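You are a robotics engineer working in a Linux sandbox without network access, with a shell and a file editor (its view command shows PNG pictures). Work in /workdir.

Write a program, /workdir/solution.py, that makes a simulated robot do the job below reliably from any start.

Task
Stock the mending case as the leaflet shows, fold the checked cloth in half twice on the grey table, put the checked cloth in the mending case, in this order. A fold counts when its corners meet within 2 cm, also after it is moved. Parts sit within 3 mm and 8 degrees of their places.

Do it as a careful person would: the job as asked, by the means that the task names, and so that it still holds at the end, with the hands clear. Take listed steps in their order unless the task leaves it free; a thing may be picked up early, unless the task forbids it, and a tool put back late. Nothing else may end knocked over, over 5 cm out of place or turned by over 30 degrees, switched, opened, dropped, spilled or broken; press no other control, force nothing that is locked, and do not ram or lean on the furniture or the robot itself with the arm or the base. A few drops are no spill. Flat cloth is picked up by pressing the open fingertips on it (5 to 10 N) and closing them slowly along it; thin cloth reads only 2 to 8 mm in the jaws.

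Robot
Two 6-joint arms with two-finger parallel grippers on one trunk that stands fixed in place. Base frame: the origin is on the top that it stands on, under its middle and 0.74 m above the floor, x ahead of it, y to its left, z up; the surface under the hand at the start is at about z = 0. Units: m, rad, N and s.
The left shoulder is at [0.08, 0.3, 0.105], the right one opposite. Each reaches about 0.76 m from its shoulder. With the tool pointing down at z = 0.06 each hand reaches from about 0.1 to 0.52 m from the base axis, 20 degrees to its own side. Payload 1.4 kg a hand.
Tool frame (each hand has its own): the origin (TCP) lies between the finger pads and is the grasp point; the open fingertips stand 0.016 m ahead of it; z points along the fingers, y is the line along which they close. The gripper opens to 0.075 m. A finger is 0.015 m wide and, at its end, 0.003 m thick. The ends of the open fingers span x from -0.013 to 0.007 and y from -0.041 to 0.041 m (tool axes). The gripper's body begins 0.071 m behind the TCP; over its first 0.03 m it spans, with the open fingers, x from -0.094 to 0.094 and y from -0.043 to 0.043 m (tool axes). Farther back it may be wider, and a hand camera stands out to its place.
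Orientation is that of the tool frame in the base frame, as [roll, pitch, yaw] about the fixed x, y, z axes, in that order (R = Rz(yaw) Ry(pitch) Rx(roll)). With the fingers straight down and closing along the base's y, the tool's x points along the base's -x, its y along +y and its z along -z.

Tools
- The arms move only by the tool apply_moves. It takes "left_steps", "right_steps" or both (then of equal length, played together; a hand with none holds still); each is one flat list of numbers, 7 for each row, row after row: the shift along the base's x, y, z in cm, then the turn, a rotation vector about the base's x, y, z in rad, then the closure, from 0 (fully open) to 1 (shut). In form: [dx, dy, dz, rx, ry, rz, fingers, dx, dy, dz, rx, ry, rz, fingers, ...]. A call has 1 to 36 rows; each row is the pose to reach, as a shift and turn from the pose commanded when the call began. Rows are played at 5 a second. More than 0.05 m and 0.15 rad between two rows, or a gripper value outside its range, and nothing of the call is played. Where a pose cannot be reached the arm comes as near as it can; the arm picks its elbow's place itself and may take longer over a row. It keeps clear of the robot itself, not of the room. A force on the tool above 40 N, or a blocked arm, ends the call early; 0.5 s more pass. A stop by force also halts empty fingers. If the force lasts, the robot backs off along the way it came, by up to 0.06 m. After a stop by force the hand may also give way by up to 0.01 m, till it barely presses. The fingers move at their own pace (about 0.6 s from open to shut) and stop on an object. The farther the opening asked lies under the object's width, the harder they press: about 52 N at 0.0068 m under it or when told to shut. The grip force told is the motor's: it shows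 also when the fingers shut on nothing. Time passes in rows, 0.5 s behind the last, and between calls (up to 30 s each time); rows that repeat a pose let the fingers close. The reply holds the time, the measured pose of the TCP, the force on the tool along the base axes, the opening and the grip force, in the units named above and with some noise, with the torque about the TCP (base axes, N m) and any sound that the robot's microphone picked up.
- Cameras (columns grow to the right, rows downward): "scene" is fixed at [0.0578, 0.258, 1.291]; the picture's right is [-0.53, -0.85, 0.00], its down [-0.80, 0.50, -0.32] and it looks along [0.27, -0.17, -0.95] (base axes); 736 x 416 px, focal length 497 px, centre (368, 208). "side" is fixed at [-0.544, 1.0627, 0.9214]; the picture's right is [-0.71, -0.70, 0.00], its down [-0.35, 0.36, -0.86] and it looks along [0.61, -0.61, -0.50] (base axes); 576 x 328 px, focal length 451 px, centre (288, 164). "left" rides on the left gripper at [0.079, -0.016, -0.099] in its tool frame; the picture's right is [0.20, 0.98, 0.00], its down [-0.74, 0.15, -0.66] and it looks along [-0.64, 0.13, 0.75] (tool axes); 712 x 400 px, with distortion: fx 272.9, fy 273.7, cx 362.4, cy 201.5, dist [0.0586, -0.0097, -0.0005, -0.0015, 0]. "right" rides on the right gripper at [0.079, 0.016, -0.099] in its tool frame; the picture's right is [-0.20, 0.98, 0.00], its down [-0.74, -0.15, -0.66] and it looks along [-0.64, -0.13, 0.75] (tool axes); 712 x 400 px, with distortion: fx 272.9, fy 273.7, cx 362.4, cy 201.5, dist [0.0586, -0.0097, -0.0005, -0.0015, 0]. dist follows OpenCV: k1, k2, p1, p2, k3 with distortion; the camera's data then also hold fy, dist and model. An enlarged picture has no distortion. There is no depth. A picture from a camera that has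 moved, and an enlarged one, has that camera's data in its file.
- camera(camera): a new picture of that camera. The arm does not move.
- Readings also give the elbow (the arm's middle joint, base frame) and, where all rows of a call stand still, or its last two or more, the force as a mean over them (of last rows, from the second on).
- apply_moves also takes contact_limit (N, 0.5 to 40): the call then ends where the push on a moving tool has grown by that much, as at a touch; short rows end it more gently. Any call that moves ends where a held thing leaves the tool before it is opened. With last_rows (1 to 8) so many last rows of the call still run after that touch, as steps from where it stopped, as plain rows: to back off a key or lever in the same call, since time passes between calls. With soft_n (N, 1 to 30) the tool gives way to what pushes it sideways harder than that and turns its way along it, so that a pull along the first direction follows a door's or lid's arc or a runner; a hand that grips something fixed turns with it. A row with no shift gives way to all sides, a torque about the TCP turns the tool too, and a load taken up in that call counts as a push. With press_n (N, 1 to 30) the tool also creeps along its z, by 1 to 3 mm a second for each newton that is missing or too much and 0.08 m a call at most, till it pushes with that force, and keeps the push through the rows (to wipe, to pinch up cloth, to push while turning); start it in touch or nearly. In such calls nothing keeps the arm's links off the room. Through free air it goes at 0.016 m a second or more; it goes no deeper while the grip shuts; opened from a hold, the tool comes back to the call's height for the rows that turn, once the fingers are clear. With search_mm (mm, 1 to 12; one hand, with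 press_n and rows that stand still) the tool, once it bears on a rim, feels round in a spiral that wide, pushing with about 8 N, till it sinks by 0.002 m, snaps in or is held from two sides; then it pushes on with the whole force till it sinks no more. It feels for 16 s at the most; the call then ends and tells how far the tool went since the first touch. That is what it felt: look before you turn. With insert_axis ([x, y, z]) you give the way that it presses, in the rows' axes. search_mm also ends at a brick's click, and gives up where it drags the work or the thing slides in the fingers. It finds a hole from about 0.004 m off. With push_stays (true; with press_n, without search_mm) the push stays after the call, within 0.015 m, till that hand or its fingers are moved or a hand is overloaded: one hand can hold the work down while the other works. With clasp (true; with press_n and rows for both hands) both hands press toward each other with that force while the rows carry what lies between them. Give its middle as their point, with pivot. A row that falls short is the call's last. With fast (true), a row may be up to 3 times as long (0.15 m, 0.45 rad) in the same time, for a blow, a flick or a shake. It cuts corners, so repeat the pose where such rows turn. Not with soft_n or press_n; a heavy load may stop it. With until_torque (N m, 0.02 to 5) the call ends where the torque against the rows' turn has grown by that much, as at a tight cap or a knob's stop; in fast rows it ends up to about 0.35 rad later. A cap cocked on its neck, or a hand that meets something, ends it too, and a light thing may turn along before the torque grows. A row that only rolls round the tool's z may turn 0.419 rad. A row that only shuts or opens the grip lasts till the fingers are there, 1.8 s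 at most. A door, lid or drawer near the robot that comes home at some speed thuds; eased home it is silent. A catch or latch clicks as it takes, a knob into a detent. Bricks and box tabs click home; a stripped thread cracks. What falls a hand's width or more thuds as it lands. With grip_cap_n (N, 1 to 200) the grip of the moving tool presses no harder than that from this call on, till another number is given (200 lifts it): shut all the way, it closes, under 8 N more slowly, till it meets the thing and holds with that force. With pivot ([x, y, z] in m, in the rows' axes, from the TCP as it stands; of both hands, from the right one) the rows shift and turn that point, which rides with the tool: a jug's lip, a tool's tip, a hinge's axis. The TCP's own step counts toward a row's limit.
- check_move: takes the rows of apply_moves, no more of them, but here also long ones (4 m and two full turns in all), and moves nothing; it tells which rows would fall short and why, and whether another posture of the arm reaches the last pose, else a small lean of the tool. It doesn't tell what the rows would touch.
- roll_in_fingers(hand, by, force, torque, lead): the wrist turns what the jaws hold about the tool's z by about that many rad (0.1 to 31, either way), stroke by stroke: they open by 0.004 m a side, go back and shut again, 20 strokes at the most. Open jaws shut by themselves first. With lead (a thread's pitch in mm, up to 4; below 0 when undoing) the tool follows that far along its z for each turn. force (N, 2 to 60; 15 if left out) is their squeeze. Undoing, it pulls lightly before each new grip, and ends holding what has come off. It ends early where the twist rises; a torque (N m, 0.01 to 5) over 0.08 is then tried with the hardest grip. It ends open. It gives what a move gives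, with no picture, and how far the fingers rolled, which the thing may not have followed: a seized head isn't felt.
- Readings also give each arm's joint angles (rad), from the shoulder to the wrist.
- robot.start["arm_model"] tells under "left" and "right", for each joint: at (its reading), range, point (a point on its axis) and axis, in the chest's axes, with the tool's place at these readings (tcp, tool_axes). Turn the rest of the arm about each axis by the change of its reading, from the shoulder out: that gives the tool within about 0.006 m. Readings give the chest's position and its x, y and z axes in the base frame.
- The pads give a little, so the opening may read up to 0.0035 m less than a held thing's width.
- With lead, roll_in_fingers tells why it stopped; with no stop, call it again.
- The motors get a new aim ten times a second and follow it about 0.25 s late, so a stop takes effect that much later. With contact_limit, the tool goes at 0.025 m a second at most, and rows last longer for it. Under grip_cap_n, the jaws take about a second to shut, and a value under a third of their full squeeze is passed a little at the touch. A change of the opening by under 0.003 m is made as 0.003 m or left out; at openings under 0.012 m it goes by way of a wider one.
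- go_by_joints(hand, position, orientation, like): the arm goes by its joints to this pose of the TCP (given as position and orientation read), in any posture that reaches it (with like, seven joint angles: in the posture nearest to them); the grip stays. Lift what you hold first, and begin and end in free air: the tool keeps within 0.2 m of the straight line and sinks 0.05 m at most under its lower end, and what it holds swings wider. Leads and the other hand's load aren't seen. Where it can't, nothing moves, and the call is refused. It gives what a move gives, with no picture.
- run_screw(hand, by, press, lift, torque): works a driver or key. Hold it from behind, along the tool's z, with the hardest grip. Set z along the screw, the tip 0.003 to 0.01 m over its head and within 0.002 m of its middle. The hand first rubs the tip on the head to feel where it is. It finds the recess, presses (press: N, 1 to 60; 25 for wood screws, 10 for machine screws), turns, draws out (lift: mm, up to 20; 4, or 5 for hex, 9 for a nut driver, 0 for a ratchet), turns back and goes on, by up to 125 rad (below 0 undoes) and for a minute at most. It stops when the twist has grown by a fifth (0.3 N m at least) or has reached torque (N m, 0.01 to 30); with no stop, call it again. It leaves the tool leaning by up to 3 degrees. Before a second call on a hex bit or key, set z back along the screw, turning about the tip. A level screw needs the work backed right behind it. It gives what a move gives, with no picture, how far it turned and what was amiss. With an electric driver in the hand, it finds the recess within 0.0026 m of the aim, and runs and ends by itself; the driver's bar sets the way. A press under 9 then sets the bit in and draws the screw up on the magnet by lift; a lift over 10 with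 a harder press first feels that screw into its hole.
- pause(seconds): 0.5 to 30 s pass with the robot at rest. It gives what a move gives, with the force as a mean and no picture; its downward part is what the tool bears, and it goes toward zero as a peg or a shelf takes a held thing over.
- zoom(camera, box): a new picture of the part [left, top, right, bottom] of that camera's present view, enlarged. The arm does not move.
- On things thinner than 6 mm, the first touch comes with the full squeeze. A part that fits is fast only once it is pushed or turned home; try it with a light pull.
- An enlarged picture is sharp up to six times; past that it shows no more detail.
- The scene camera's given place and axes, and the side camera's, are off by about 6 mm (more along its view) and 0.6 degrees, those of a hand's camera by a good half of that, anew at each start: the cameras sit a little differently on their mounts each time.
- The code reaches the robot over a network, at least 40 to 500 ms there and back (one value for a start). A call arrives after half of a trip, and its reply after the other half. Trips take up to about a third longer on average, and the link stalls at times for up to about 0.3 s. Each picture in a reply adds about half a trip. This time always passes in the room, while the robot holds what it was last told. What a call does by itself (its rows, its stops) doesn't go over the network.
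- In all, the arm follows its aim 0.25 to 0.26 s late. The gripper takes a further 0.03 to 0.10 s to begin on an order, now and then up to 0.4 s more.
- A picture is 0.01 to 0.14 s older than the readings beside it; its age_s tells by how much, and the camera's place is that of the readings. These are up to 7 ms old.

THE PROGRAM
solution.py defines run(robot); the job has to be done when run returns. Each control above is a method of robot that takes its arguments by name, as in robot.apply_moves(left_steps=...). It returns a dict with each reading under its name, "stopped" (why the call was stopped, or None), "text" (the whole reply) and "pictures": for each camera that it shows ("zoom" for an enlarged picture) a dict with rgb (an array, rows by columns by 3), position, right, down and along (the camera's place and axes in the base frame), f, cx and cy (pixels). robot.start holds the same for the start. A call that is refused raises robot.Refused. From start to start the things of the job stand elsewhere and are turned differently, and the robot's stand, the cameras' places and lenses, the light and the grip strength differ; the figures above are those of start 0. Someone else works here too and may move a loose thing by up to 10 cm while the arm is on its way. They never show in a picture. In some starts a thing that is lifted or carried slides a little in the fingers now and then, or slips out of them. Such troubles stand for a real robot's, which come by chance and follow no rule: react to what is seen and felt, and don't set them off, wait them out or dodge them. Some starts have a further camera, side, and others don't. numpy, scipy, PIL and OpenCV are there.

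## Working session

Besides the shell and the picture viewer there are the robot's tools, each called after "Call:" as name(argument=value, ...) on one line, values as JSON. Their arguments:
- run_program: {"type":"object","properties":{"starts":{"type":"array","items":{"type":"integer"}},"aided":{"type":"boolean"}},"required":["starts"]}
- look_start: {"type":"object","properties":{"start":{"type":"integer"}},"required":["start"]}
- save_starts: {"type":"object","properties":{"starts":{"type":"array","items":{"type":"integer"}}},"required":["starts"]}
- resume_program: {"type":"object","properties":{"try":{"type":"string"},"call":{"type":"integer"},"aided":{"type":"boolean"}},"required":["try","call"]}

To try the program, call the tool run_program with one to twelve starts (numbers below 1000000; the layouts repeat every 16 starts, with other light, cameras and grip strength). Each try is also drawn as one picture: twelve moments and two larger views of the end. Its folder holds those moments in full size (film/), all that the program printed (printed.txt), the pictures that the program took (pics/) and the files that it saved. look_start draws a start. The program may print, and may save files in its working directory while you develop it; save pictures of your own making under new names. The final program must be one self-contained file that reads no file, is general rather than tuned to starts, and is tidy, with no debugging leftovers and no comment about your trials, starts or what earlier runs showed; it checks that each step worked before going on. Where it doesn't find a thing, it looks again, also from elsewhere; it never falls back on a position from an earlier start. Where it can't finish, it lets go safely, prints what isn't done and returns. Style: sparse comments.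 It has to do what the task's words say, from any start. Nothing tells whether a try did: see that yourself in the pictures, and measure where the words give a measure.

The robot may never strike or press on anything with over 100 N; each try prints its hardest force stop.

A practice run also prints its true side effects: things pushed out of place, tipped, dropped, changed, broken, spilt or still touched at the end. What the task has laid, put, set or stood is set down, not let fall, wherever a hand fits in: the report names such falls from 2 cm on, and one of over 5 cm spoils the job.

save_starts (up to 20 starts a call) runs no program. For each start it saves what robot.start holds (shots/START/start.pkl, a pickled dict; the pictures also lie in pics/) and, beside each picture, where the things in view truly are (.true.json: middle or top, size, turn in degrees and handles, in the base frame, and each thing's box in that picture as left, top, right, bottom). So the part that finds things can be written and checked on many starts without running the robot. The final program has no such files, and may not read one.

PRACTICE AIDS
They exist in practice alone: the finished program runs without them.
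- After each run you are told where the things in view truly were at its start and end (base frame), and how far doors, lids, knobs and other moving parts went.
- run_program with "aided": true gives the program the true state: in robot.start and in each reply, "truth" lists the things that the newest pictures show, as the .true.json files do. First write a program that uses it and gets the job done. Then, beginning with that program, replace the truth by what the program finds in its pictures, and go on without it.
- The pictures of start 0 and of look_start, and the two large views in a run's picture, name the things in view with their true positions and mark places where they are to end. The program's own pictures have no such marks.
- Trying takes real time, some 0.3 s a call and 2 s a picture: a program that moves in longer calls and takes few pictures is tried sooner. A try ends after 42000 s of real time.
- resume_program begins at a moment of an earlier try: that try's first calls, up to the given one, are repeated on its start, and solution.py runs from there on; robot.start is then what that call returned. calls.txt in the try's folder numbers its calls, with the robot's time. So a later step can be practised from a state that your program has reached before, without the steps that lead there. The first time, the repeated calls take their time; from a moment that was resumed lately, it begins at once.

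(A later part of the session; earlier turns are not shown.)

```bash
cd /workdir && wc -l src/*.py && cat src/7_cloth.py
```

```text
   199 src/1_geometry.py
   295 src/2_vision.py
   130 src/3_room.py
   195 src/4_parts.py
   446 src/5_robot.py
   327 src/6_stock.py
   444 src/7_cloth.py
    85 src/dev_hooks.py
  2121 total


# -------------------------------------------------------- seeing the cloth

CLOTH, LAYER = .333, .00105


def cloth_evidence(views, points, doubt=.2):
    """Above zero where the views show blue at the points, below zero where they show none."""
    points, evidence = points + 2 * LAYER * Z, 0
    for view in views:
        pixels, weight = view.project(points), view.eye[2] / ((points - view.eye) ** 2).sum(-1)
        evidence = evidence + weight * (lookup(view.blueness, pixels) - doubt) * view.shows(pixels)
    return evidence


class Sheet:
    """The rectangle round the cloth, and the share of it that the cloth fills."""

    def __init__(self, frame, size, filled=1.):
        self.frame, self.size, self.filled = frame, np.array(size), filled
    def __repr__(self): return f'sheet {np.round(place(self.frame)[:2] * 1000)} {heading(self.frame[:3, 0]):.2f} {np.round(self.size * 1000)} {self.filled:.2f}'  #D

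    def points(self, spare=0.):
        return apply(self.frame, grid(*[np.linspace(-half, half, 12) for half in self.size / 2 + spare], [0]))

    def edges(self):
        """For each edge: a frame in its middle with x inward, and the cloth's length and width from there."""
        return [(self.frame @ pose(0 * Z, rot(i * PI / 2 * Z)) @ pose(-self.size[i % 2] / 2 * X), *np.roll(self.size, i))
                for i in range(4)]

    def arc(self, drift, turn):
        """Closely spaced motions that drift and turn the cloth evenly; the drift turns along with the cloth."""
        middle = place(self.frame)
        shares = np.pad(np.linspace(0, 1, int((norm(drift) + .11 * abs(turn)) / .011) + 2), 2, 'edge')
        chords = (shares * np.sinc(shares * turn / 2 / PI))[:, None] * (rot(np.outer(shares * turn / 2, Z)) @ drift)
        return pose(middle + chords, rot(np.outer(shares * turn, Z))) @ pose(-middle)

    def tows(self, drift, turn):
        """Spots by which to tow the cloth so that friction turns it as asked, each with the drift that fits it."""
        middle = place(self.frame)
        rests, spots = (self.points(spare) - middle for spare in (-.01, -.035))
        drifts = drift + grid(span(.24, .01), span(.24, .01), [0])
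        drags = unit(drifts[:, None] + turn * np.cross(Z, rests))
        force, moment = drags.mean(1), np.cross(rests, drags)[..., 2:].mean(1)
        off_line = abs(force @ np.cross(Z, spots).T - moment) / (norm(force)[:, None] + 1e-6)
        misfit = norm(drifts - drift)[:, None] + 5 * off_line + .2 * abs(unit(force) @ spots.T - .04)
        return zip(misfit.min(0), middle + spots, drifts[misfit.argmin(0)])


def find_sheet(views, room):
    step = .0015
    along_x, along_y = span(TABLE_HALF[0], step), span(TABLE_HALF[1], step)
    points = apply(room.table, grid(along_x, along_y, [0])).reshape(len(along_x), -1, 3)
    blue = (cloth_evidence(views, points) > 0).astype(np.uint8)
    blue[blue > 0] = body_distance(points[blue > 0] + .01 * Z) > .01
    blue = cv2.morphologyEx(blue, cv2.MORPH_OPEN, np.ones((3, 3)))
    blue = cv2.morphologyEx(blue, cv2.MORPH_CLOSE, cv2.getStructuringElement(cv2.MORPH_ELLIPSE, (31, 31)))
    _, labels, stats, _ = cv2.connectedComponentsWithStats(blue)
    areas = np.r_[0, stats[1:, cv2.CC_STAT_AREA]] * step ** 2
    if areas.max() < .004:
        return None
    middle, size, degrees = cv2.minAreaRect(points[labels == areas.argmax(), :2].astype(np.float32))
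    return Sheet(planar(np.array([*middle, np.radians(degrees)])), size, areas.max() / np.prod(size))


def find_corner(views, guess, along, across, reach=.03):
    """The corner near the guess from which the cloth extends along and across; None if there is none."""
    for outside, inside, step, turns in ((reach + .02, reach + .04, .002, span(.24, .06)), (.032, .06, .0008, span(.15, .025))):
        steps = np.arange(-outside, inside, step)
        fits = []
        for turn in turns:
            axes = np.array([along, across]) @ rot(turn * Z).T
            evidence = cloth_evidence(views, guess + grid(steps, steps) @ axes, .08).reshape(len(steps), -1) * step ** 2
            sums = evidence[::-1, ::-1].cumsum(0).cumsum(1)[::-1, ::-1]
            offset = steps[[*np.unravel_index(sums.argmax(), sums.shape)]] - step / 2
            fits.append((sums.max() - evidence.clip(0).sum(), (evidence > 0).sum() * step ** 2, offset, axes))
        _, area, offset, (along, across) = max(fits, key=lambda fit: fit[0])
        if area < .0004 or offset.min() < .006 - outside:
            return None
        guess = guess + offset @ [along, across]
    return guess


# ----------------------------------------------------------------- folding

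PINCH_FORCE, PIN_FORCE = 9, 3.5
T = dict(shut=0, hang=.34, short=.019, skew=.018, along=-.001, land=(-.014, -.014), side=.004, depth=.018, stretch=.004, step=.001, lateral=0., force=7, lead=.003, path=((.19, .045), (.12, .045), (.03, .032), (-.008, .016), (.006, .012), (.006, .012)))  #D


def squeeze(rig, poses, opening):
    """Shut the fingers slowly while the hands take the poses given for each opening."""
    openings = np.r_[np.linspace(opening, .012, 10)[1:], np.full(8, T['shut'])]
    for _ in range(4):
        try:
            return rig.play({arm: ([posed(max(each, .01)) for each in openings], openings)
                             for arm, posed in poses.items()}, grip_cap_n=200)
        except Stopped as stop:
            # Cloth that gives way between the fingers is reported as a lost hold.
            if 'left the tool' not in str(stop):
                raise
            openings = openings[openings <= max(arm.gap for arm in poses)]


class Fold:
    """Both hands pinch up the far end of the cloth and bring it onto the other end."""

    def __init__(self, rig, sheet):
        self.rig, self.arms = rig, rig.arms
        edge, _, width = min(sheet.edges(), key=lambda each: each[0][0, 0])
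        self.onward = edge[:3, 0]
        self.corners = {arm: place(edge) - width / 2 * self.inward(arm) for arm in self.arms}
        self.insets, self.splays = dict(zip(self.arms, self.INSETS)), dict(zip(self.arms, self.SPLAYS))

    def inward(self, arm):
        return np.cross(Z, self.onward) * (1 if arm is self.rig.left else -1)

    def tool(self, arm, onward, height, tilt=0., opening=0.):
        """The pose with the rear fingertip at this place from the hand's corner; a tilt points the fingers back."""
        turn = rot(tilt * np.cross(Z, self.onward))
        matrix = turn @ hand_down(heading(self.inward(arm)), self.splays[arm])
        point = self.corners[arm] + self.insets[arm] * self.inward(arm) + onward * self.onward
        return at_tip(point + (height + .006 * abs(matrix[2, 0])) * Z + opening / 2 * turn @ self.onward, matrix)

    def go(self, *stops, arms=None, step=.012, opening=None):
        self.rig.carry({arm: [self.tool(arm, *stop) for stop in stops] for arm in arms or self.arms}, step, opening)

    def see_corners(self, arms, toward, reach=.03):
        overview = self.rig.look(np.vstack([corner + grid([-.1, .1], [-.1, .1], [0]) for corner in self.corners.values()]))
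        for arm in arms:
            corner = find_corner([arm.look(), overview], self.corners[arm], toward * self.onward, self.inward(arm), reach)
            dev_corner(arm, corner)  #D
            if corner is None:
                raise Trouble('a corner of the cloth is not where it should be')
            self.corners[arm] = corner

    def spacing(self):
        return norm(self.corners[self.rig.left] - self.corners[self.rig.right])

    def square_up(self, middle):
        spacing, self.onward = self.spacing() + T['stretch'], -X
        self.corners = {arm: middle - spacing / 2 * self.inward(arm) for arm in self.arms}

    def within_reach(self, most_splay):
        """Splay the hands as far as they need to reach their corners; returns whether that is enough."""
        for arm in self.arms:
            while not arm.reaches(np.array([self.tool(arm, 0, height) for height in (0, .02)]), .08).all():
                self.splays[arm] += .04
                if self.splays[arm] > most_splay:
                    return False
        return True

    def take_up(self):
        arms = self.arms
        for arm in arms:
            arm.set_opening(.04)
            arm.travel(*arm.leaning([shifted(self.tool(arm, .05, .05), -.07 * (self.LAYERS - 1) * self.inward(arm))]))
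        for attempt in range(4):
            self.pinch(arms, attempt)
            dev('GAP', *[arm.gap * 1000 for arm in self.arms])  #D
            arms = [arm for arm in self.arms if arm.gap < (.6 + .7 * self.LAYERS) * LAYER]
            if not arms:
                return
        raise Trouble('the fingers did not catch the cloth')

    def pinch(self, arms, attempt):
        """Gather the edge between one fingertip on the cloth and one beside it."""
        outside, tilt = .008 + .002 * attempt, -.01 - .02 * self.LAYERS
        opening = .029 + .003 * self.LAYERS + outside
        for arm in arms:
            arm.set_opening(opening)
        self.go((-outside, .04, tilt, opening), arms=arms)
        self.see_corners(arms, 1)
        for arm in arms:
            arm.settle(self.tool(arm, -outside, .002 + .005 * self.LAYERS, tilt, opening))
        self.rig.play({arm: ([arm.pressing(self.tool(arm, -outside, 0, tilt, opening), PINCH_FORCE * share)
                              for share in (0, .3, .6, 1, 1)], None) for arm in arms})
        dev_now(self.rig, 'pressed')  #D
        squeeze(self.rig, {arm: lambda gap, arm=arm: arm.pressing(self.tool(arm, -outside, 0, tilt, gap), PINCH_FORCE)
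                           for arm in arms}, opening)
        dev_now(self.rig, 'shut')  #D
        self.go((0, 0), (.004, .012), arms=arms, step=.006)

    def settle(self, *stop):
        for arm in self.arms:
            arm.settle(self.tool(arm, *stop), .008)

    def pin_and_open(self, onward, toward, opening):
        """Hold the cloth down with one finger while the other one opens, a little higher, onward or back."""
        openings = np.r_[0, 0, np.linspace(0, opening, 7)]
        forces = np.minimum(2 * np.arange(9), PIN_FORCE)
        self.rig.play({arm: ([arm.pressing(self.tool(arm, onward + min(toward, 0) * gap, 0, -.08 * toward, gap), force)
                              for gap, force in zip(openings, forces)], openings) for arm in self.arms})
        self.rig.carry({arm: [shifted(arm.tool, height * Z) for height in (.006, .032)] for arm in self.arms}, .008)
        dev_now(self.rig, 'open')  #D

    def stroke(self, onward, toward, length):
        self.go(*[(onward, .032, -.08 * toward)] * 3, opening=0)
        self.go((onward, .003 * self.LAYERS, -.08 * toward), step=.008)
        self.pin_and_open(onward, toward, length)

    def leave(self):
        self.rig.carry({arm: [shifted(arm.goal, .02 * Z), shifted(arm.goal, .05 * Z - .06 * self.inward(arm))] for arm in self.arms})
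        [arm.look() for arm in self.arms]  #D


class FirstFold(Fold):
    """The cloth is lifted and laid down turned over, so that the crease left by the pinch ends up lying flat."""
    LAYERS, INSETS, SPLAYS = 1, (.021, .021), (.15, .15)

    def aim_at_other_end(self):
        """Take the corners of the lying end as the goal, as far as the spacing of the held ones allows."""
        (left, right), spacing = self.arms, self.spacing()
        self.see_corners(self.arms, 1, .05)
        dev_held(self.arms); dev_now(self.rig, 'aimed')  #D
        self.corners[right] = self.corners[right] + T['skew'] * self.onward
        across = unit(self.corners[right] - self.corners[left])
        middle = (self.corners[left] + self.corners[right]) / 2 - T['along'] * across
        self.onward = np.cross(across, Z)
        self.corners = {left: middle - spacing / 2 * across, right: middle + spacing / 2 * across}
        self.within_reach(.75)

    def make(self, beside):
        self.take_up()
        self.go((.02, .08, .1), (.02, .16, .4))
        self.square_up(beside + [.47, .19, 0])
        self.go((.01, .27, .8), (.01, T['hang'], 1.1), (.01, T['hang'], 1.1))
        dev_now(self.rig, 'hanging'); self.rig.look()  #D
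        self.splays = dict(zip(self.arms, self.SPLAYS))
        self.go((.035, .31, 1), (.075, .28, .8), (.2, .16, .3))
        dev_now(self.rig, 'trailing')  #D
        self.corners = {arm: corner + .045 * self.onward for arm, corner in self.corners.items()}
        self.go((.115, .12, .1), (.06, .06))
        short = T['short']
        self.aim_at_other_end()
        self.go((short + .028, .06), *[(short + .011, .032)] * 2)
        self.aim_at_other_end()
        self.go((short + .009, .03), (short + .002, .012))
        self.settle(short, .007)
        dev_now(self.rig, 'down'); dev_look(self.arms)  #D
        gaps = np.array([.008, .02, .035, .05, .05])
        self.rig.play({arm: ([self.tool(arm, short - .85 * gap, .008, 0, gap) for gap in gaps], gaps) for arm in self.arms})
        dev_now(self.rig, 'wide'); dev_look(self.arms)  #D
        self.go((short - .044, .04, 0, .05), step=.008)
        dev_now(self.rig, 'open'); dev_look(self.arms)  #D
        self.go(*[(short - .007, .04)] * 2, opening=0)
        self.settle(short - .007, .022)
        self.rig.play({arm: ([arm.pressing(self.tool(arm, short - .014 + height / 3, height), force) for height, force in
                              ((.016, 0), (.012, 1), (.008, 2), (.004, 3), (.002, 4), (.002, 4), (.002, 0), (.01, 0))], None) for arm in self.arms})
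        dev_now(self.rig, 'flat')  #D
        self.leave()
        return Sheet(pose(np.mean([*self.corners.values()], 0) - CLOTH / 4 * X), [CLOTH / 2, CLOTH])


class SecondFold(Fold):
    """The far end is turned over onto the near one. The right hand has the corners, the left one the first fold."""
    LAYERS, INSETS, SPLAYS = 2, (.03, .027), (.6, .55)

    def make(self, beside):
        self.take_up()
        self.go((.03, .08))
        self.square_up(beside + [.28, .16, 0])
        self.splays = dict(zip(self.arms, (.68, .44)))
        self.go((-.14, .17, .3), (-.18, .17, .5), (-.09, .12, .3), (-.06, .05, .3))
        before = dict(self.corners)
        self.see_corners([self.rig.right], -1, .05)
        dev_held(self.arms); dev('aim', (self.corners[self.rig.right] - before[self.rig.right]) * 1000)  #D
        turn = rot(-(self.corners[self.rig.right] - before[self.rig.right])[1] / CLOTH * Z)
        self.onward = turn @ self.onward
        self.corners = {arm: self.corners[self.rig.right] + turn @ (before[arm] - before[self.rig.right])
                        + land * self.onward + T['side'] * Y for arm, land in zip(self.arms, T['land'])}
        self.go((-.025, .04, .3), (-.004, .016, .35))
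        self.settle(0, .01, .35)
        dev_now(self.rig, 'down')  #D
        self.stroke_open()
        self.leave()
        return Sheet(pose(np.mean([*self.corners.values()], 0) + (CLOTH / 4 - .02) * X), [CLOTH / 2, CLOTH / 2])

    def stroke_open(self):
        """Let go of the pinched ridge, which now lies folded back, and stroke it flat."""
        gaps = np.array([.008, .016, .026, .036, .036])
        self.rig.play({arm: ([self.tool(arm, 0, .01, .35, gap) for gap in gaps], gaps) for arm in self.arms})
        dev_now(self.rig, 'wide'); [arm.look() for arm in self.arms]  #D
        self.go((0, .032, .1, .036), step=.006)
        dev_now(self.rig, 'open'); [arm.look() for arm in self.arms]  #D
        self.stroke(-.014, 1, .055)
        self.insets[self.rig.right] = .014
        self.stroke(-.02, 1, .055)


class Folder:
    """Folds the cloth and lays it in the case."""

    def __init__(self, rig):
        self.rig, self.room, self.sheet = rig, rig.room, None
        self.tray = self.room.case @ pose(TRAY_MIDDLE, rot(PI / 2 * Z))
        self.beside = max(self.tray[1, 3] + .15, .55 * self.tray[1, 3] + .08) * Y

    def survey(self):
        """See all of the cloth, with a hand camera too where the scene camera's sight is blocked."""
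        rig = self.rig
        area = self.sheet.points(.04) if self.sheet else self.room.free_spots(.05)
        views = []
        for attempt in range(5):
            if attempt < 2:
                for arm in rig.arms:
                    arm.stand_aside(area)
                views = [rig.look(area + .3 * (area - area.mean(0)))]
            else:
                views += self.look_closer(area[cloth_evidence(views, area) == 0] if self.sheet else area)
            self.sheet = find_sheet(views, self.room)
            area = self.sheet.points(.015) if self.sheet else self.room.free_spots(.05)
            if self.sheet and (cloth_evidence(views, area) == 0).mean() <= .02 * attempt:
                dev_cloth(self.sheet)  #D
                return self.sheet
        raise Trouble('the cloth was not found')

    def look_closer(self, points):
        for arm in sorted(self.rig.arms, key=lambda arm: norm(points.mean(0) - place(arm.root))):
            tools = arm.viewpoints(points.mean(0), (.24, .42), 1500, .025)
            tools = tools[tools[:, 2, 3] > .1]
            with suppress(Trouble):
                arm.go_to_any(tools[np.argsort(.01 * arm.effort(tools) - arm.sees(tools, points).mean(1))])
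                return [arm.look()]
        return []

    def slides(self, goal, turn):
        """Fingertip spots, drift and turn of slides toward the goal, best first. An open cloth needs both hands."""
        rig, sheet, middle = self.rig, self.sheet, place(self.sheet.frame)
        long = sheet.size > .75 * CLOTH
        across = Y if long.all() else sheet.frame[:3, long.argmax()] * np.sign(sheet.frame[1, long.argmax()])
        choices = []
        for part in (turn, .75 * turn, turn / 2, 0):
            drift, left_over = rot(-part / 2 * Z) @ (goal - middle) / np.sinc(part / 2 / PI), .12 * abs(turn - part)
            if long.any():
                choices += [(left_over + abs(ahead), dict(zip(rig.arms, middle + ahead * X + np.outer([.12, -.12], across))),
                             drift, part) for ahead in (0, -.03, .03)]
            if not long.all():
                choices += [(left_over + misfit + .01 * norm(spot - place(arm.root)), {arm: spot}, fitting, part)
                            for misfit, spot, fitting in sheet.tows(drift, part) for arm in rig.arms]
        return [choice[1:] for choice in sorted(choices, key=lambda choice: choice[0])]

    def plan_slides(self, goal, turn):
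        """The cloth's motions and the hands' ways for the slides that there is room for."""
        def room_round(points):
            return np.minimum(self.room.distance(points), body_distance(points)).min()

        def ways_for(arm, points, turns):
            for twist in (0, .5, -.5, 1, -1):
                yaws = heading(arm.outward(points.mean(0))) + turns - turns.mean() + twist
                way = np.array(arm.leaning(at_tip(points, hand_down(yaws))))
                if arm.clearance(shifted(way, .01 * Z), 0, alone=True).min() > .012:
                    yield way

        def apart(ways):
            joints = [backward(arm.root, way) for arm, way in zip(self.rig.arms, ways)]
            return min(self.rig.left.apart(*joints).min(), .04) if ways[1:] else .04

        area = self.sheet.points() + .005 * Z
        for spots, drift, part in self.slides(goal, turn):
            motions = self.sheet.arc(drift, part)
            tracks = {arm: apply(motions, [spot])[:, 0] for arm, spot in spots.items()}
            if any(abs(norm(flat(track - place(arm.root))) - .39).max() > .2 for arm, track in tracks.items()):
                continue
            if room_round(apply(motions, area)) < min(room_round(area) - .005, .005):
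                continue
            ways = max(product(*(ways_for(arm, track, heading(motions[:, :3, 0])) for arm, track in tracks.items())),
                       key=apart, default=None)
            if ways and apart(ways) > .02:
                yield motions, dict(zip(spots, ways))

    def slide(self, goal, turn):
        """Slide the cloth along an arc under the fingertips. Returns the turn that was made."""
        rig = self.rig
        for motions, ways in islice(self.plan_slides(goal, turn), 6):
            with suppress(Trouble):
                for arm in rig.arms:
                    if arm not in ways:
                        arm.stand_aside(apply(motions[::4], self.sheet.points(.05)).reshape(-1, 3))
                for arm, way in ways.items():
                    arm.set_opening(0)
                    arm.travel(arm.raised(way[0], .05))
                if rig.allows({arm: [*way, arm.raised(way[-1], .06)] for arm, way in ways.items()}):
                    break
        else:
            raise Trouble('there is no room to slide the cloth')
        rig.carry({arm: [shifted(way[0], .01 * Z)] for arm, way in ways.items()})
        rig.play({arm: ([arm.pressing(tool, min(2 * row, 3)) for row, tool in enumerate(way)], None)
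                  for arm, way in ways.items()})
        rig.carry({arm: [shifted(way[-1], .05 * Z)] for arm, way in ways.items()})
        self.sheet.frame = motions[-1] @ self.sheet.frame
        dev('slide', goal, turn, *[arm.side for arm in ways], *[tip(w[[0, -1]])[:, :2].round(2).ravel() for w in ways.values()], 'expect', self.sheet)  #D
        return heading(motions[-1, :3, 0])

    def arrange(self, goal, side, facing, play=.016):
        """Bring the cloth to the goal, with the edge that now faces side facing the given way."""
        for attempt in range(5):
            side = -min(self.sheet.edges(), key=lambda each: each[0][:3, 0] @ side)[0][:3, 0]
            turn = np.arctan2(np.cross(side, facing)[2], side @ facing)
            if max(.13 * abs(turn), norm(place(self.sheet.frame) - goal)) < play + .004 * attempt:
                return
            side = rot(.8 * self.slide(goal, turn) * Z) @ side
            self.survey()
        raise Trouble('the cloth does not slide')

    def fold(self, kind):
        if kind is FirstFold:
            self.arrange(self.beside + [.3, .16, 0], X, X)
        else:
            self.arrange(self.beside + [.28, .125, 0], Y, X)
        fold = kind(self.rig, self.sheet)
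        if not fold.within_reach(.75):
            raise Trouble('the cloth is out of reach')
        dev('splays', *fold.splays.values()); save_state(self, self.rig, f'ready{kind.LAYERS}')  #D
        self.sheet = fold.make(self.beside)
        self.survey()

    def stow(self):
        """Draw the folded cloth over the case's side wall by its closed edge."""
        rig, arm, tray = self.rig, self.rig.right, self.tray
        rig.left.stand_aside(grid(np.linspace(.1, .55, 8), np.linspace(-.4, .2, 12), [0]))
        edge, length, width = max(self.sheet.edges(), key=lambda each: each[0][:3, 0] @ tray[:3, 0])
        opening, depth = T['depth'] + .015, T['depth']

        def tool(frame, inward, height, gap=.01):
            """The pose with the inner fingertip at this place and the outer one a cloth's thickness lower."""
            turn = rot(-T['step'] / (gap + .003) * Y)
            tools = frame @ at_tip([inward, T['lateral'], height] - gap / 2 * turn @ X, turn @ hand_down(-PI / 2, np.arange(0, .8, .02)))
            return tools[arm.reaches(tools, .08).argmax()]

        arm.set_opening(opening)
        arm.travel(tool(edge, depth, .05, opening))
        arm.settle(tool(edge, depth, .02, opening))
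        arm.follow([arm.pressing(tool(edge, depth, height, opening), force)
                    for height, force in ((.014, 0), (.008, 0), (.004, 2), (.004, 5), (.004, T['force']), (.004, T['force']))])
        arm.look(); dev_cloth('beside'); dev('tip', apply(inverse(edge), tip(arm.tool)) * 1000)  #D
        squeeze(rig, {arm: lambda gap: arm.pressing(tool(edge, depth + min(.5 * (opening - gap), T['lead']), .004, gap), T['force'])}, opening)
        arm.look(); dev_cloth('shut'); dev('GAP', arm.gap * 1000, apply(inverse(edge), tip(arm.tool)) * 1000)  #D
        for stop in [tool(edge, depth - .005, .04), *(tool(tray, inward + depth - length / 2, height) for inward, height in T['path'])]:
            rig.carry({arm: [stop]}); rig.call('camera', camera='scene'); dev_cloth('way')
        arm.look(); dev_cloth('laid'); dev('GAP', arm.gap * 1000)  #D
        arm.follow([shifted(arm.goal, [0, gap / 2, gap / 4]) for gap in (.012, .02, .03)], [.012, .02, .03])
        arm.withdraw()
        self.sheet = Sheet(tray, [length, width])
```

```bash
cd /workdir && cat src/dev_hooks.py && cat x/c15.py x/var.py x/c10.py && cat rb.py && cat lc
```

```text
import pickle, time, sys, traceback
np.set_printoptions(precision=4, suppress=True, linewidth=250)
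D = dict(n=0, clock=0, truth=[], log=None, views=None, nv=0, all={})
def dev(*a, level=1):
    if D['log'] is None: D['log'] = open('log.txt', 'w')
    def f(x):
        if isinstance(x, (np.ndarray, float, np.floating)): return np.round(np.asarray(x, float), 1 if np.nanmax(np.abs(x), initial=0) > 3.2 else 4)
        return x
    if level <= 2: print(f"{D['n']} {D['clock']:.0f}s", ' ' * (level - 1) * 3, *map(f, a), file=D['log'], flush=True)
def keep(view, camera):
    if D['views'] is None: D['views'] = open('views.pkl', 'wb')
    rig = camera.rig; arm = getattr(rig, camera.name) if camera.name != 'scene' else None
    who = [f.name for f in traceback.extract_stack()[-7:-2] if f.name not in ('look', 'take')]
    view.number = D['nv']; D['nv'] += 1
    pickle.dump(dict(n=D['n'], camera=camera.name, focal=view.focal, centre=view.centre, frame=view.frame, cast=view.cast, screens=view.screens, truth=D['truth'], who=who,
                     case=rig.room.case, table=rig.room.table, leaflet=rig.room.leaflet, tool=arm and arm.tool, mount=arm and arm.mount, gap=arm and arm.gap, read=arm and arm.read_joints(),
                     held=arm and arm.held and (arm.held.name, arm.held.foot, arm.held.axis), parts=[(p.name, p.foot, p.axis, p.known) for p in rig.room.parts]), D['views']); D['views'].flush()
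    dev('view', view.number, camera.name, who[-1], level=2)
def note_call(rig, control, arguments, reply):
    D['n'] += 1; D['clock'] = reply.get('clock', D['clock'])
    if control in ('zoom', 'camera'): D['truth'] = reply.get('truth', []); rig.room.case is not None and true_corners(rig)
    if control == 'apply_moves':
        extra = [l for l in reply['text'].split('\n') if not l.startswith(('left_', 'right_', 'clock', 'chest', 'truth')) and 'joints allow' not in l]
        opts = {k: v for k, v in arguments.items() if 'steps' not in k}
        for h in ('left', 'right'):
            if h + '_steps' in arguments:
                dev('move', h[0], len(arguments[h + '_steps']) // 7, opts or '', place(getattr(rig, h).tool) * 1000, 'F', reply[h + '_contact_force'], 'gap', reply[h + '_finger_gap'], reply[h + '_finger_force'], *extra, level=1 if extra and not opts else 2)
def save_state(obj, rig, tag):
    robot, rig.robot = rig.robot, None
    def plain(o, memo={}):
        return o
    class P(pickle.Pickler):
        def persistent_id(self, o):
            return o.__name__ if isinstance(o, type) and globals().get(o.__name__) is o and o.__module__ == Rig.__module__ else None
    with open(f'state_{tag}.pkl', 'wb') as f: P(f).dump(obj)
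    rig.robot = robot; dev('STATE', tag)
def load_state(data):
    import io
    class U(pickle.Unpickler):
        def persistent_load(self, name): return globals()[name]
    return U(io.BytesIO(data)).load()
def resume(robot):
    robot.start = {**robot.start, **robot.pause(seconds=.5)} if 'left_position' not in robot.start else robot.start
    st = min(map(load_state, globals().get('STATES') or [STATE]), key=lambda s: sum(norm(np.array(getattr(s, 'rig', s).reading[k]) - robot.start[k]) for k in ('left_position', 'right_position')) + .01 * abs(getattr(s, 'rig', s).reading['clock'] - robot.start['clock'])); rig = getattr(st, 'rig', st); rig.robot = robot; rig.call('pause', seconds=.5)
    for a in rig.arms:
        a.opening = a.gap if a.read('finger_force') < 3 else 0
        if norm(place(a.aim) - place(a.read_pose)) > .012: a.retake_aim()
    return st, rig
def dev_cloth(tag):
    for c in D['truth']:
        if c['name'] == 'checked cloth':
            C = np.array(c['own_corners']) * 1000; d = np.sort(norm(C[:, None] - C)[np.triu_indices(4, 1)]); d = d[d < 120]
            show = lambda v: ','.join(str(int(round(x))) for x in v)
            if len(d) == 2:
                text = ' '.join(f'{i}{j}:{show(C[j, :2] - C[i, :2])} z{show(C[[i, j], 2])}' for i in range(4) for j in range(i + 1, 4) if norm(C[i] - C[j]) < 120)
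            elif len(d) == 6: text = f'@{show(C[:, :2].mean(0))} ' + ' '.join(f'{i}:{show(C[i] - C[0])}' for i in (3, 2, 1))
            else: text = ' '.join(map(show, C))
            dev('cloth', tag, '|', text, '| max', int(d.max(initial=0)), c['top_z'], c['lies_open'])
def true_corners(rig):
    for c in D['truth']:
        if c['name'] == 'mending case' and 'top' in c: D['tcase'] = np.array([c['top'][0] - .18, c['top'][1], 0])
    for c in D['truth']:
        if c['name'] == 'checked cloth' and 'tcase' in D: return apply(rig.room.case, np.array(c['own_corners']) - D['tcase'])
def dev_corner(arm, corner):
    C = true_corners(arm.rig)
    if corner is None: dev('corner', arm.side, None)
    elif C is not None:
        e = (C - corner) * 1000; dev('corner', arm.side[0], traceback.extract_stack()[-3].name, *[f'{i}:{x[0]:.0f},{x[1]:.0f},{x[2]:.0f}' for i, x in enumerate(e) if norm(x) < 45])
def dev_held(arms):
    C = true_corners(arms[0].rig)
    if C is not None: dev('held', *[f'{a.side[0]}{i}:{x[0]:.0f},{x[1]:.0f},{x[2]:.0f}' for a in arms for i, x in enumerate(apply(inverse(a.tool), C) * 1000) if norm(x) < 70], 'gaps', *[a.gap * 1000 for a in arms])
def dev_now(rig, tag):
    if T.get('now'): rig.call('camera', camera='scene'); C = true_corners(rig); dev('now', tag, *[f'{x[0]:.0f},{x[1]:.0f},{x[2]:.0f}' for x in C * 1000], '|', *[f'{x[0]:.0f},{x[1]:.0f},{x[2]:.0f}' for a in rig.arms for x in [tip(a.tool) * 1000]])
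def dev_room(arm, tools):
    if not T.get('room'): return
    j = backward(arm.root, np.array(tools)); hand = np.vstack([finger_balls(arm.gap), HAND_BALLS * arm.mirror]); sets = (*LINK_BALLS, hand)
    pts = np.concatenate([apply(f, b[:, :3]) for f, b in zip(links(arm.root, j), sets)], 1)
    d = arm.room.distance(pts) - np.vstack(sets)[:, 3]; own = self_clearance(arm.side, j, hand).min(); m = np.minimum(j - LOWER, UPPER - j).min()
    if d.min() < .012 or own < .012 or m < .02: dev('TIGHT', arm.side[0], [f.name for f in traceback.extract_stack()[-6:-2]], round(d.min() * 1000), pts.reshape(-1, 3)[d.argmin()].round(2), 'own', round(own * 1000), 'range', round(m, 2))
def virtual_parts(rig):
    rig.room.parts = [Part(n, apply(rig.room.case, [*SEATS[n][:2], SEATS[n][3]])) for n in ORDER]
def dev_look(arms):
    if T.get('look'): [arm.look() for arm in arms]

def run(robot):
  try:
    f,rig=resume(robot); T.update(now=1); k=int(round((f.tray[1,3]+.392)/.05)); T.update(VAR[k%len(VAR)]); dev('VAR',VAR[k%len(VAR)])
    fold=FirstFold(rig,f.sheet); fold.within_reach(.75); f.sheet=fold.make(f.beside); f.survey(); save_state(f,rig,'fold1')
    f.fold(SecondFold); save_state(f,rig,'fold2')
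  except Exception as e: dev('CRASH',repr(e),[(x.name,x.lineno) for x in traceback.extract_tb(e.__traceback__)])
VAR=[dict(shut=.001,skew=.003),dict(stretch=0,skew=.003),dict(shut=.001,stretch=0,skew=.003)]

def run(robot):
  try:
    n,rig=ready(robot); T.update(now=1,room=1); virtual_parts(rig); f=Folder(rig)
    f.survey(); f.fold(FirstFold); save_state(f,rig,'fold1'); f.fold(SecondFold); save_state(f,rig,'fold2')
    f.arrange(flat(apply(f.tray,.275*X)),X,-Y,.025); save_state(f,rig,'slid'); f.stow(); f.survey()
  except Exception as e: dev('CRASH',repr(e),[(x.name,x.lineno) for x in traceback.extract_tb(e.__traceback__)])
"""rb.py GLOB TAG main.py...: build with all matching states embedded; resume() picks by arm position"""
import sys,glob,subprocess,base64,zlib,re
fs=sorted(sum([glob.glob(f'runs/{g}/state_{sys.argv[2]}.pkl') for g in sys.argv[1].split(',')],[]))
open('x/_st.py','w').write('import base64,zlib\nSTATES=[zlib.decompress(base64.b64decode(s)) for s in '+repr([base64.b64encode(zlib.compress(open(f,'rb').read())) for f in fs])+']\n')
for f in fs:
    d=f.rsplit('/',1)[0]; tag=f.split('state_')[1][:-4]; log=open(d+'/log.txt').read()
    off=int(open(d+'/calls.txt').read().strip().split('\n')[-1].split()[0])-int(re.findall(r'^(\d+) \d+s',log,re.M)[-1])
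    print(f"{d[5:]}:{tag}:{int(re.findall(r'(\d+) \d+s +STATE '+tag+chr(10),log)[-1])+off}",end=' ',flush=True)
subprocess.run(['python3','build.py','x/_st.py']+sys.argv[3:])
#!/bin/bash
# lc N: compact cloth logs of the last N runs
./ln $1 | grep -Ev "^held l|^aim|^corner l|now aimed|now hang|now trail|now pressed|^slide|STATE|splays|TIGHT|^beside|^tip|^laid|see_corners|aim_at|check" | awk '/^way/{w++; if(w%7!=5 && w%7!=6) next} /^sheet/{if(p==1) next; p=1} !/^sheet/{p=0} {print}' | sed 's/^sheet .*\] \([01]\.[0-9]*\) |/sheet \1/; s/ 0\.0[0-9]* 0\.[0-9]*$//' | cut -c1-150
```

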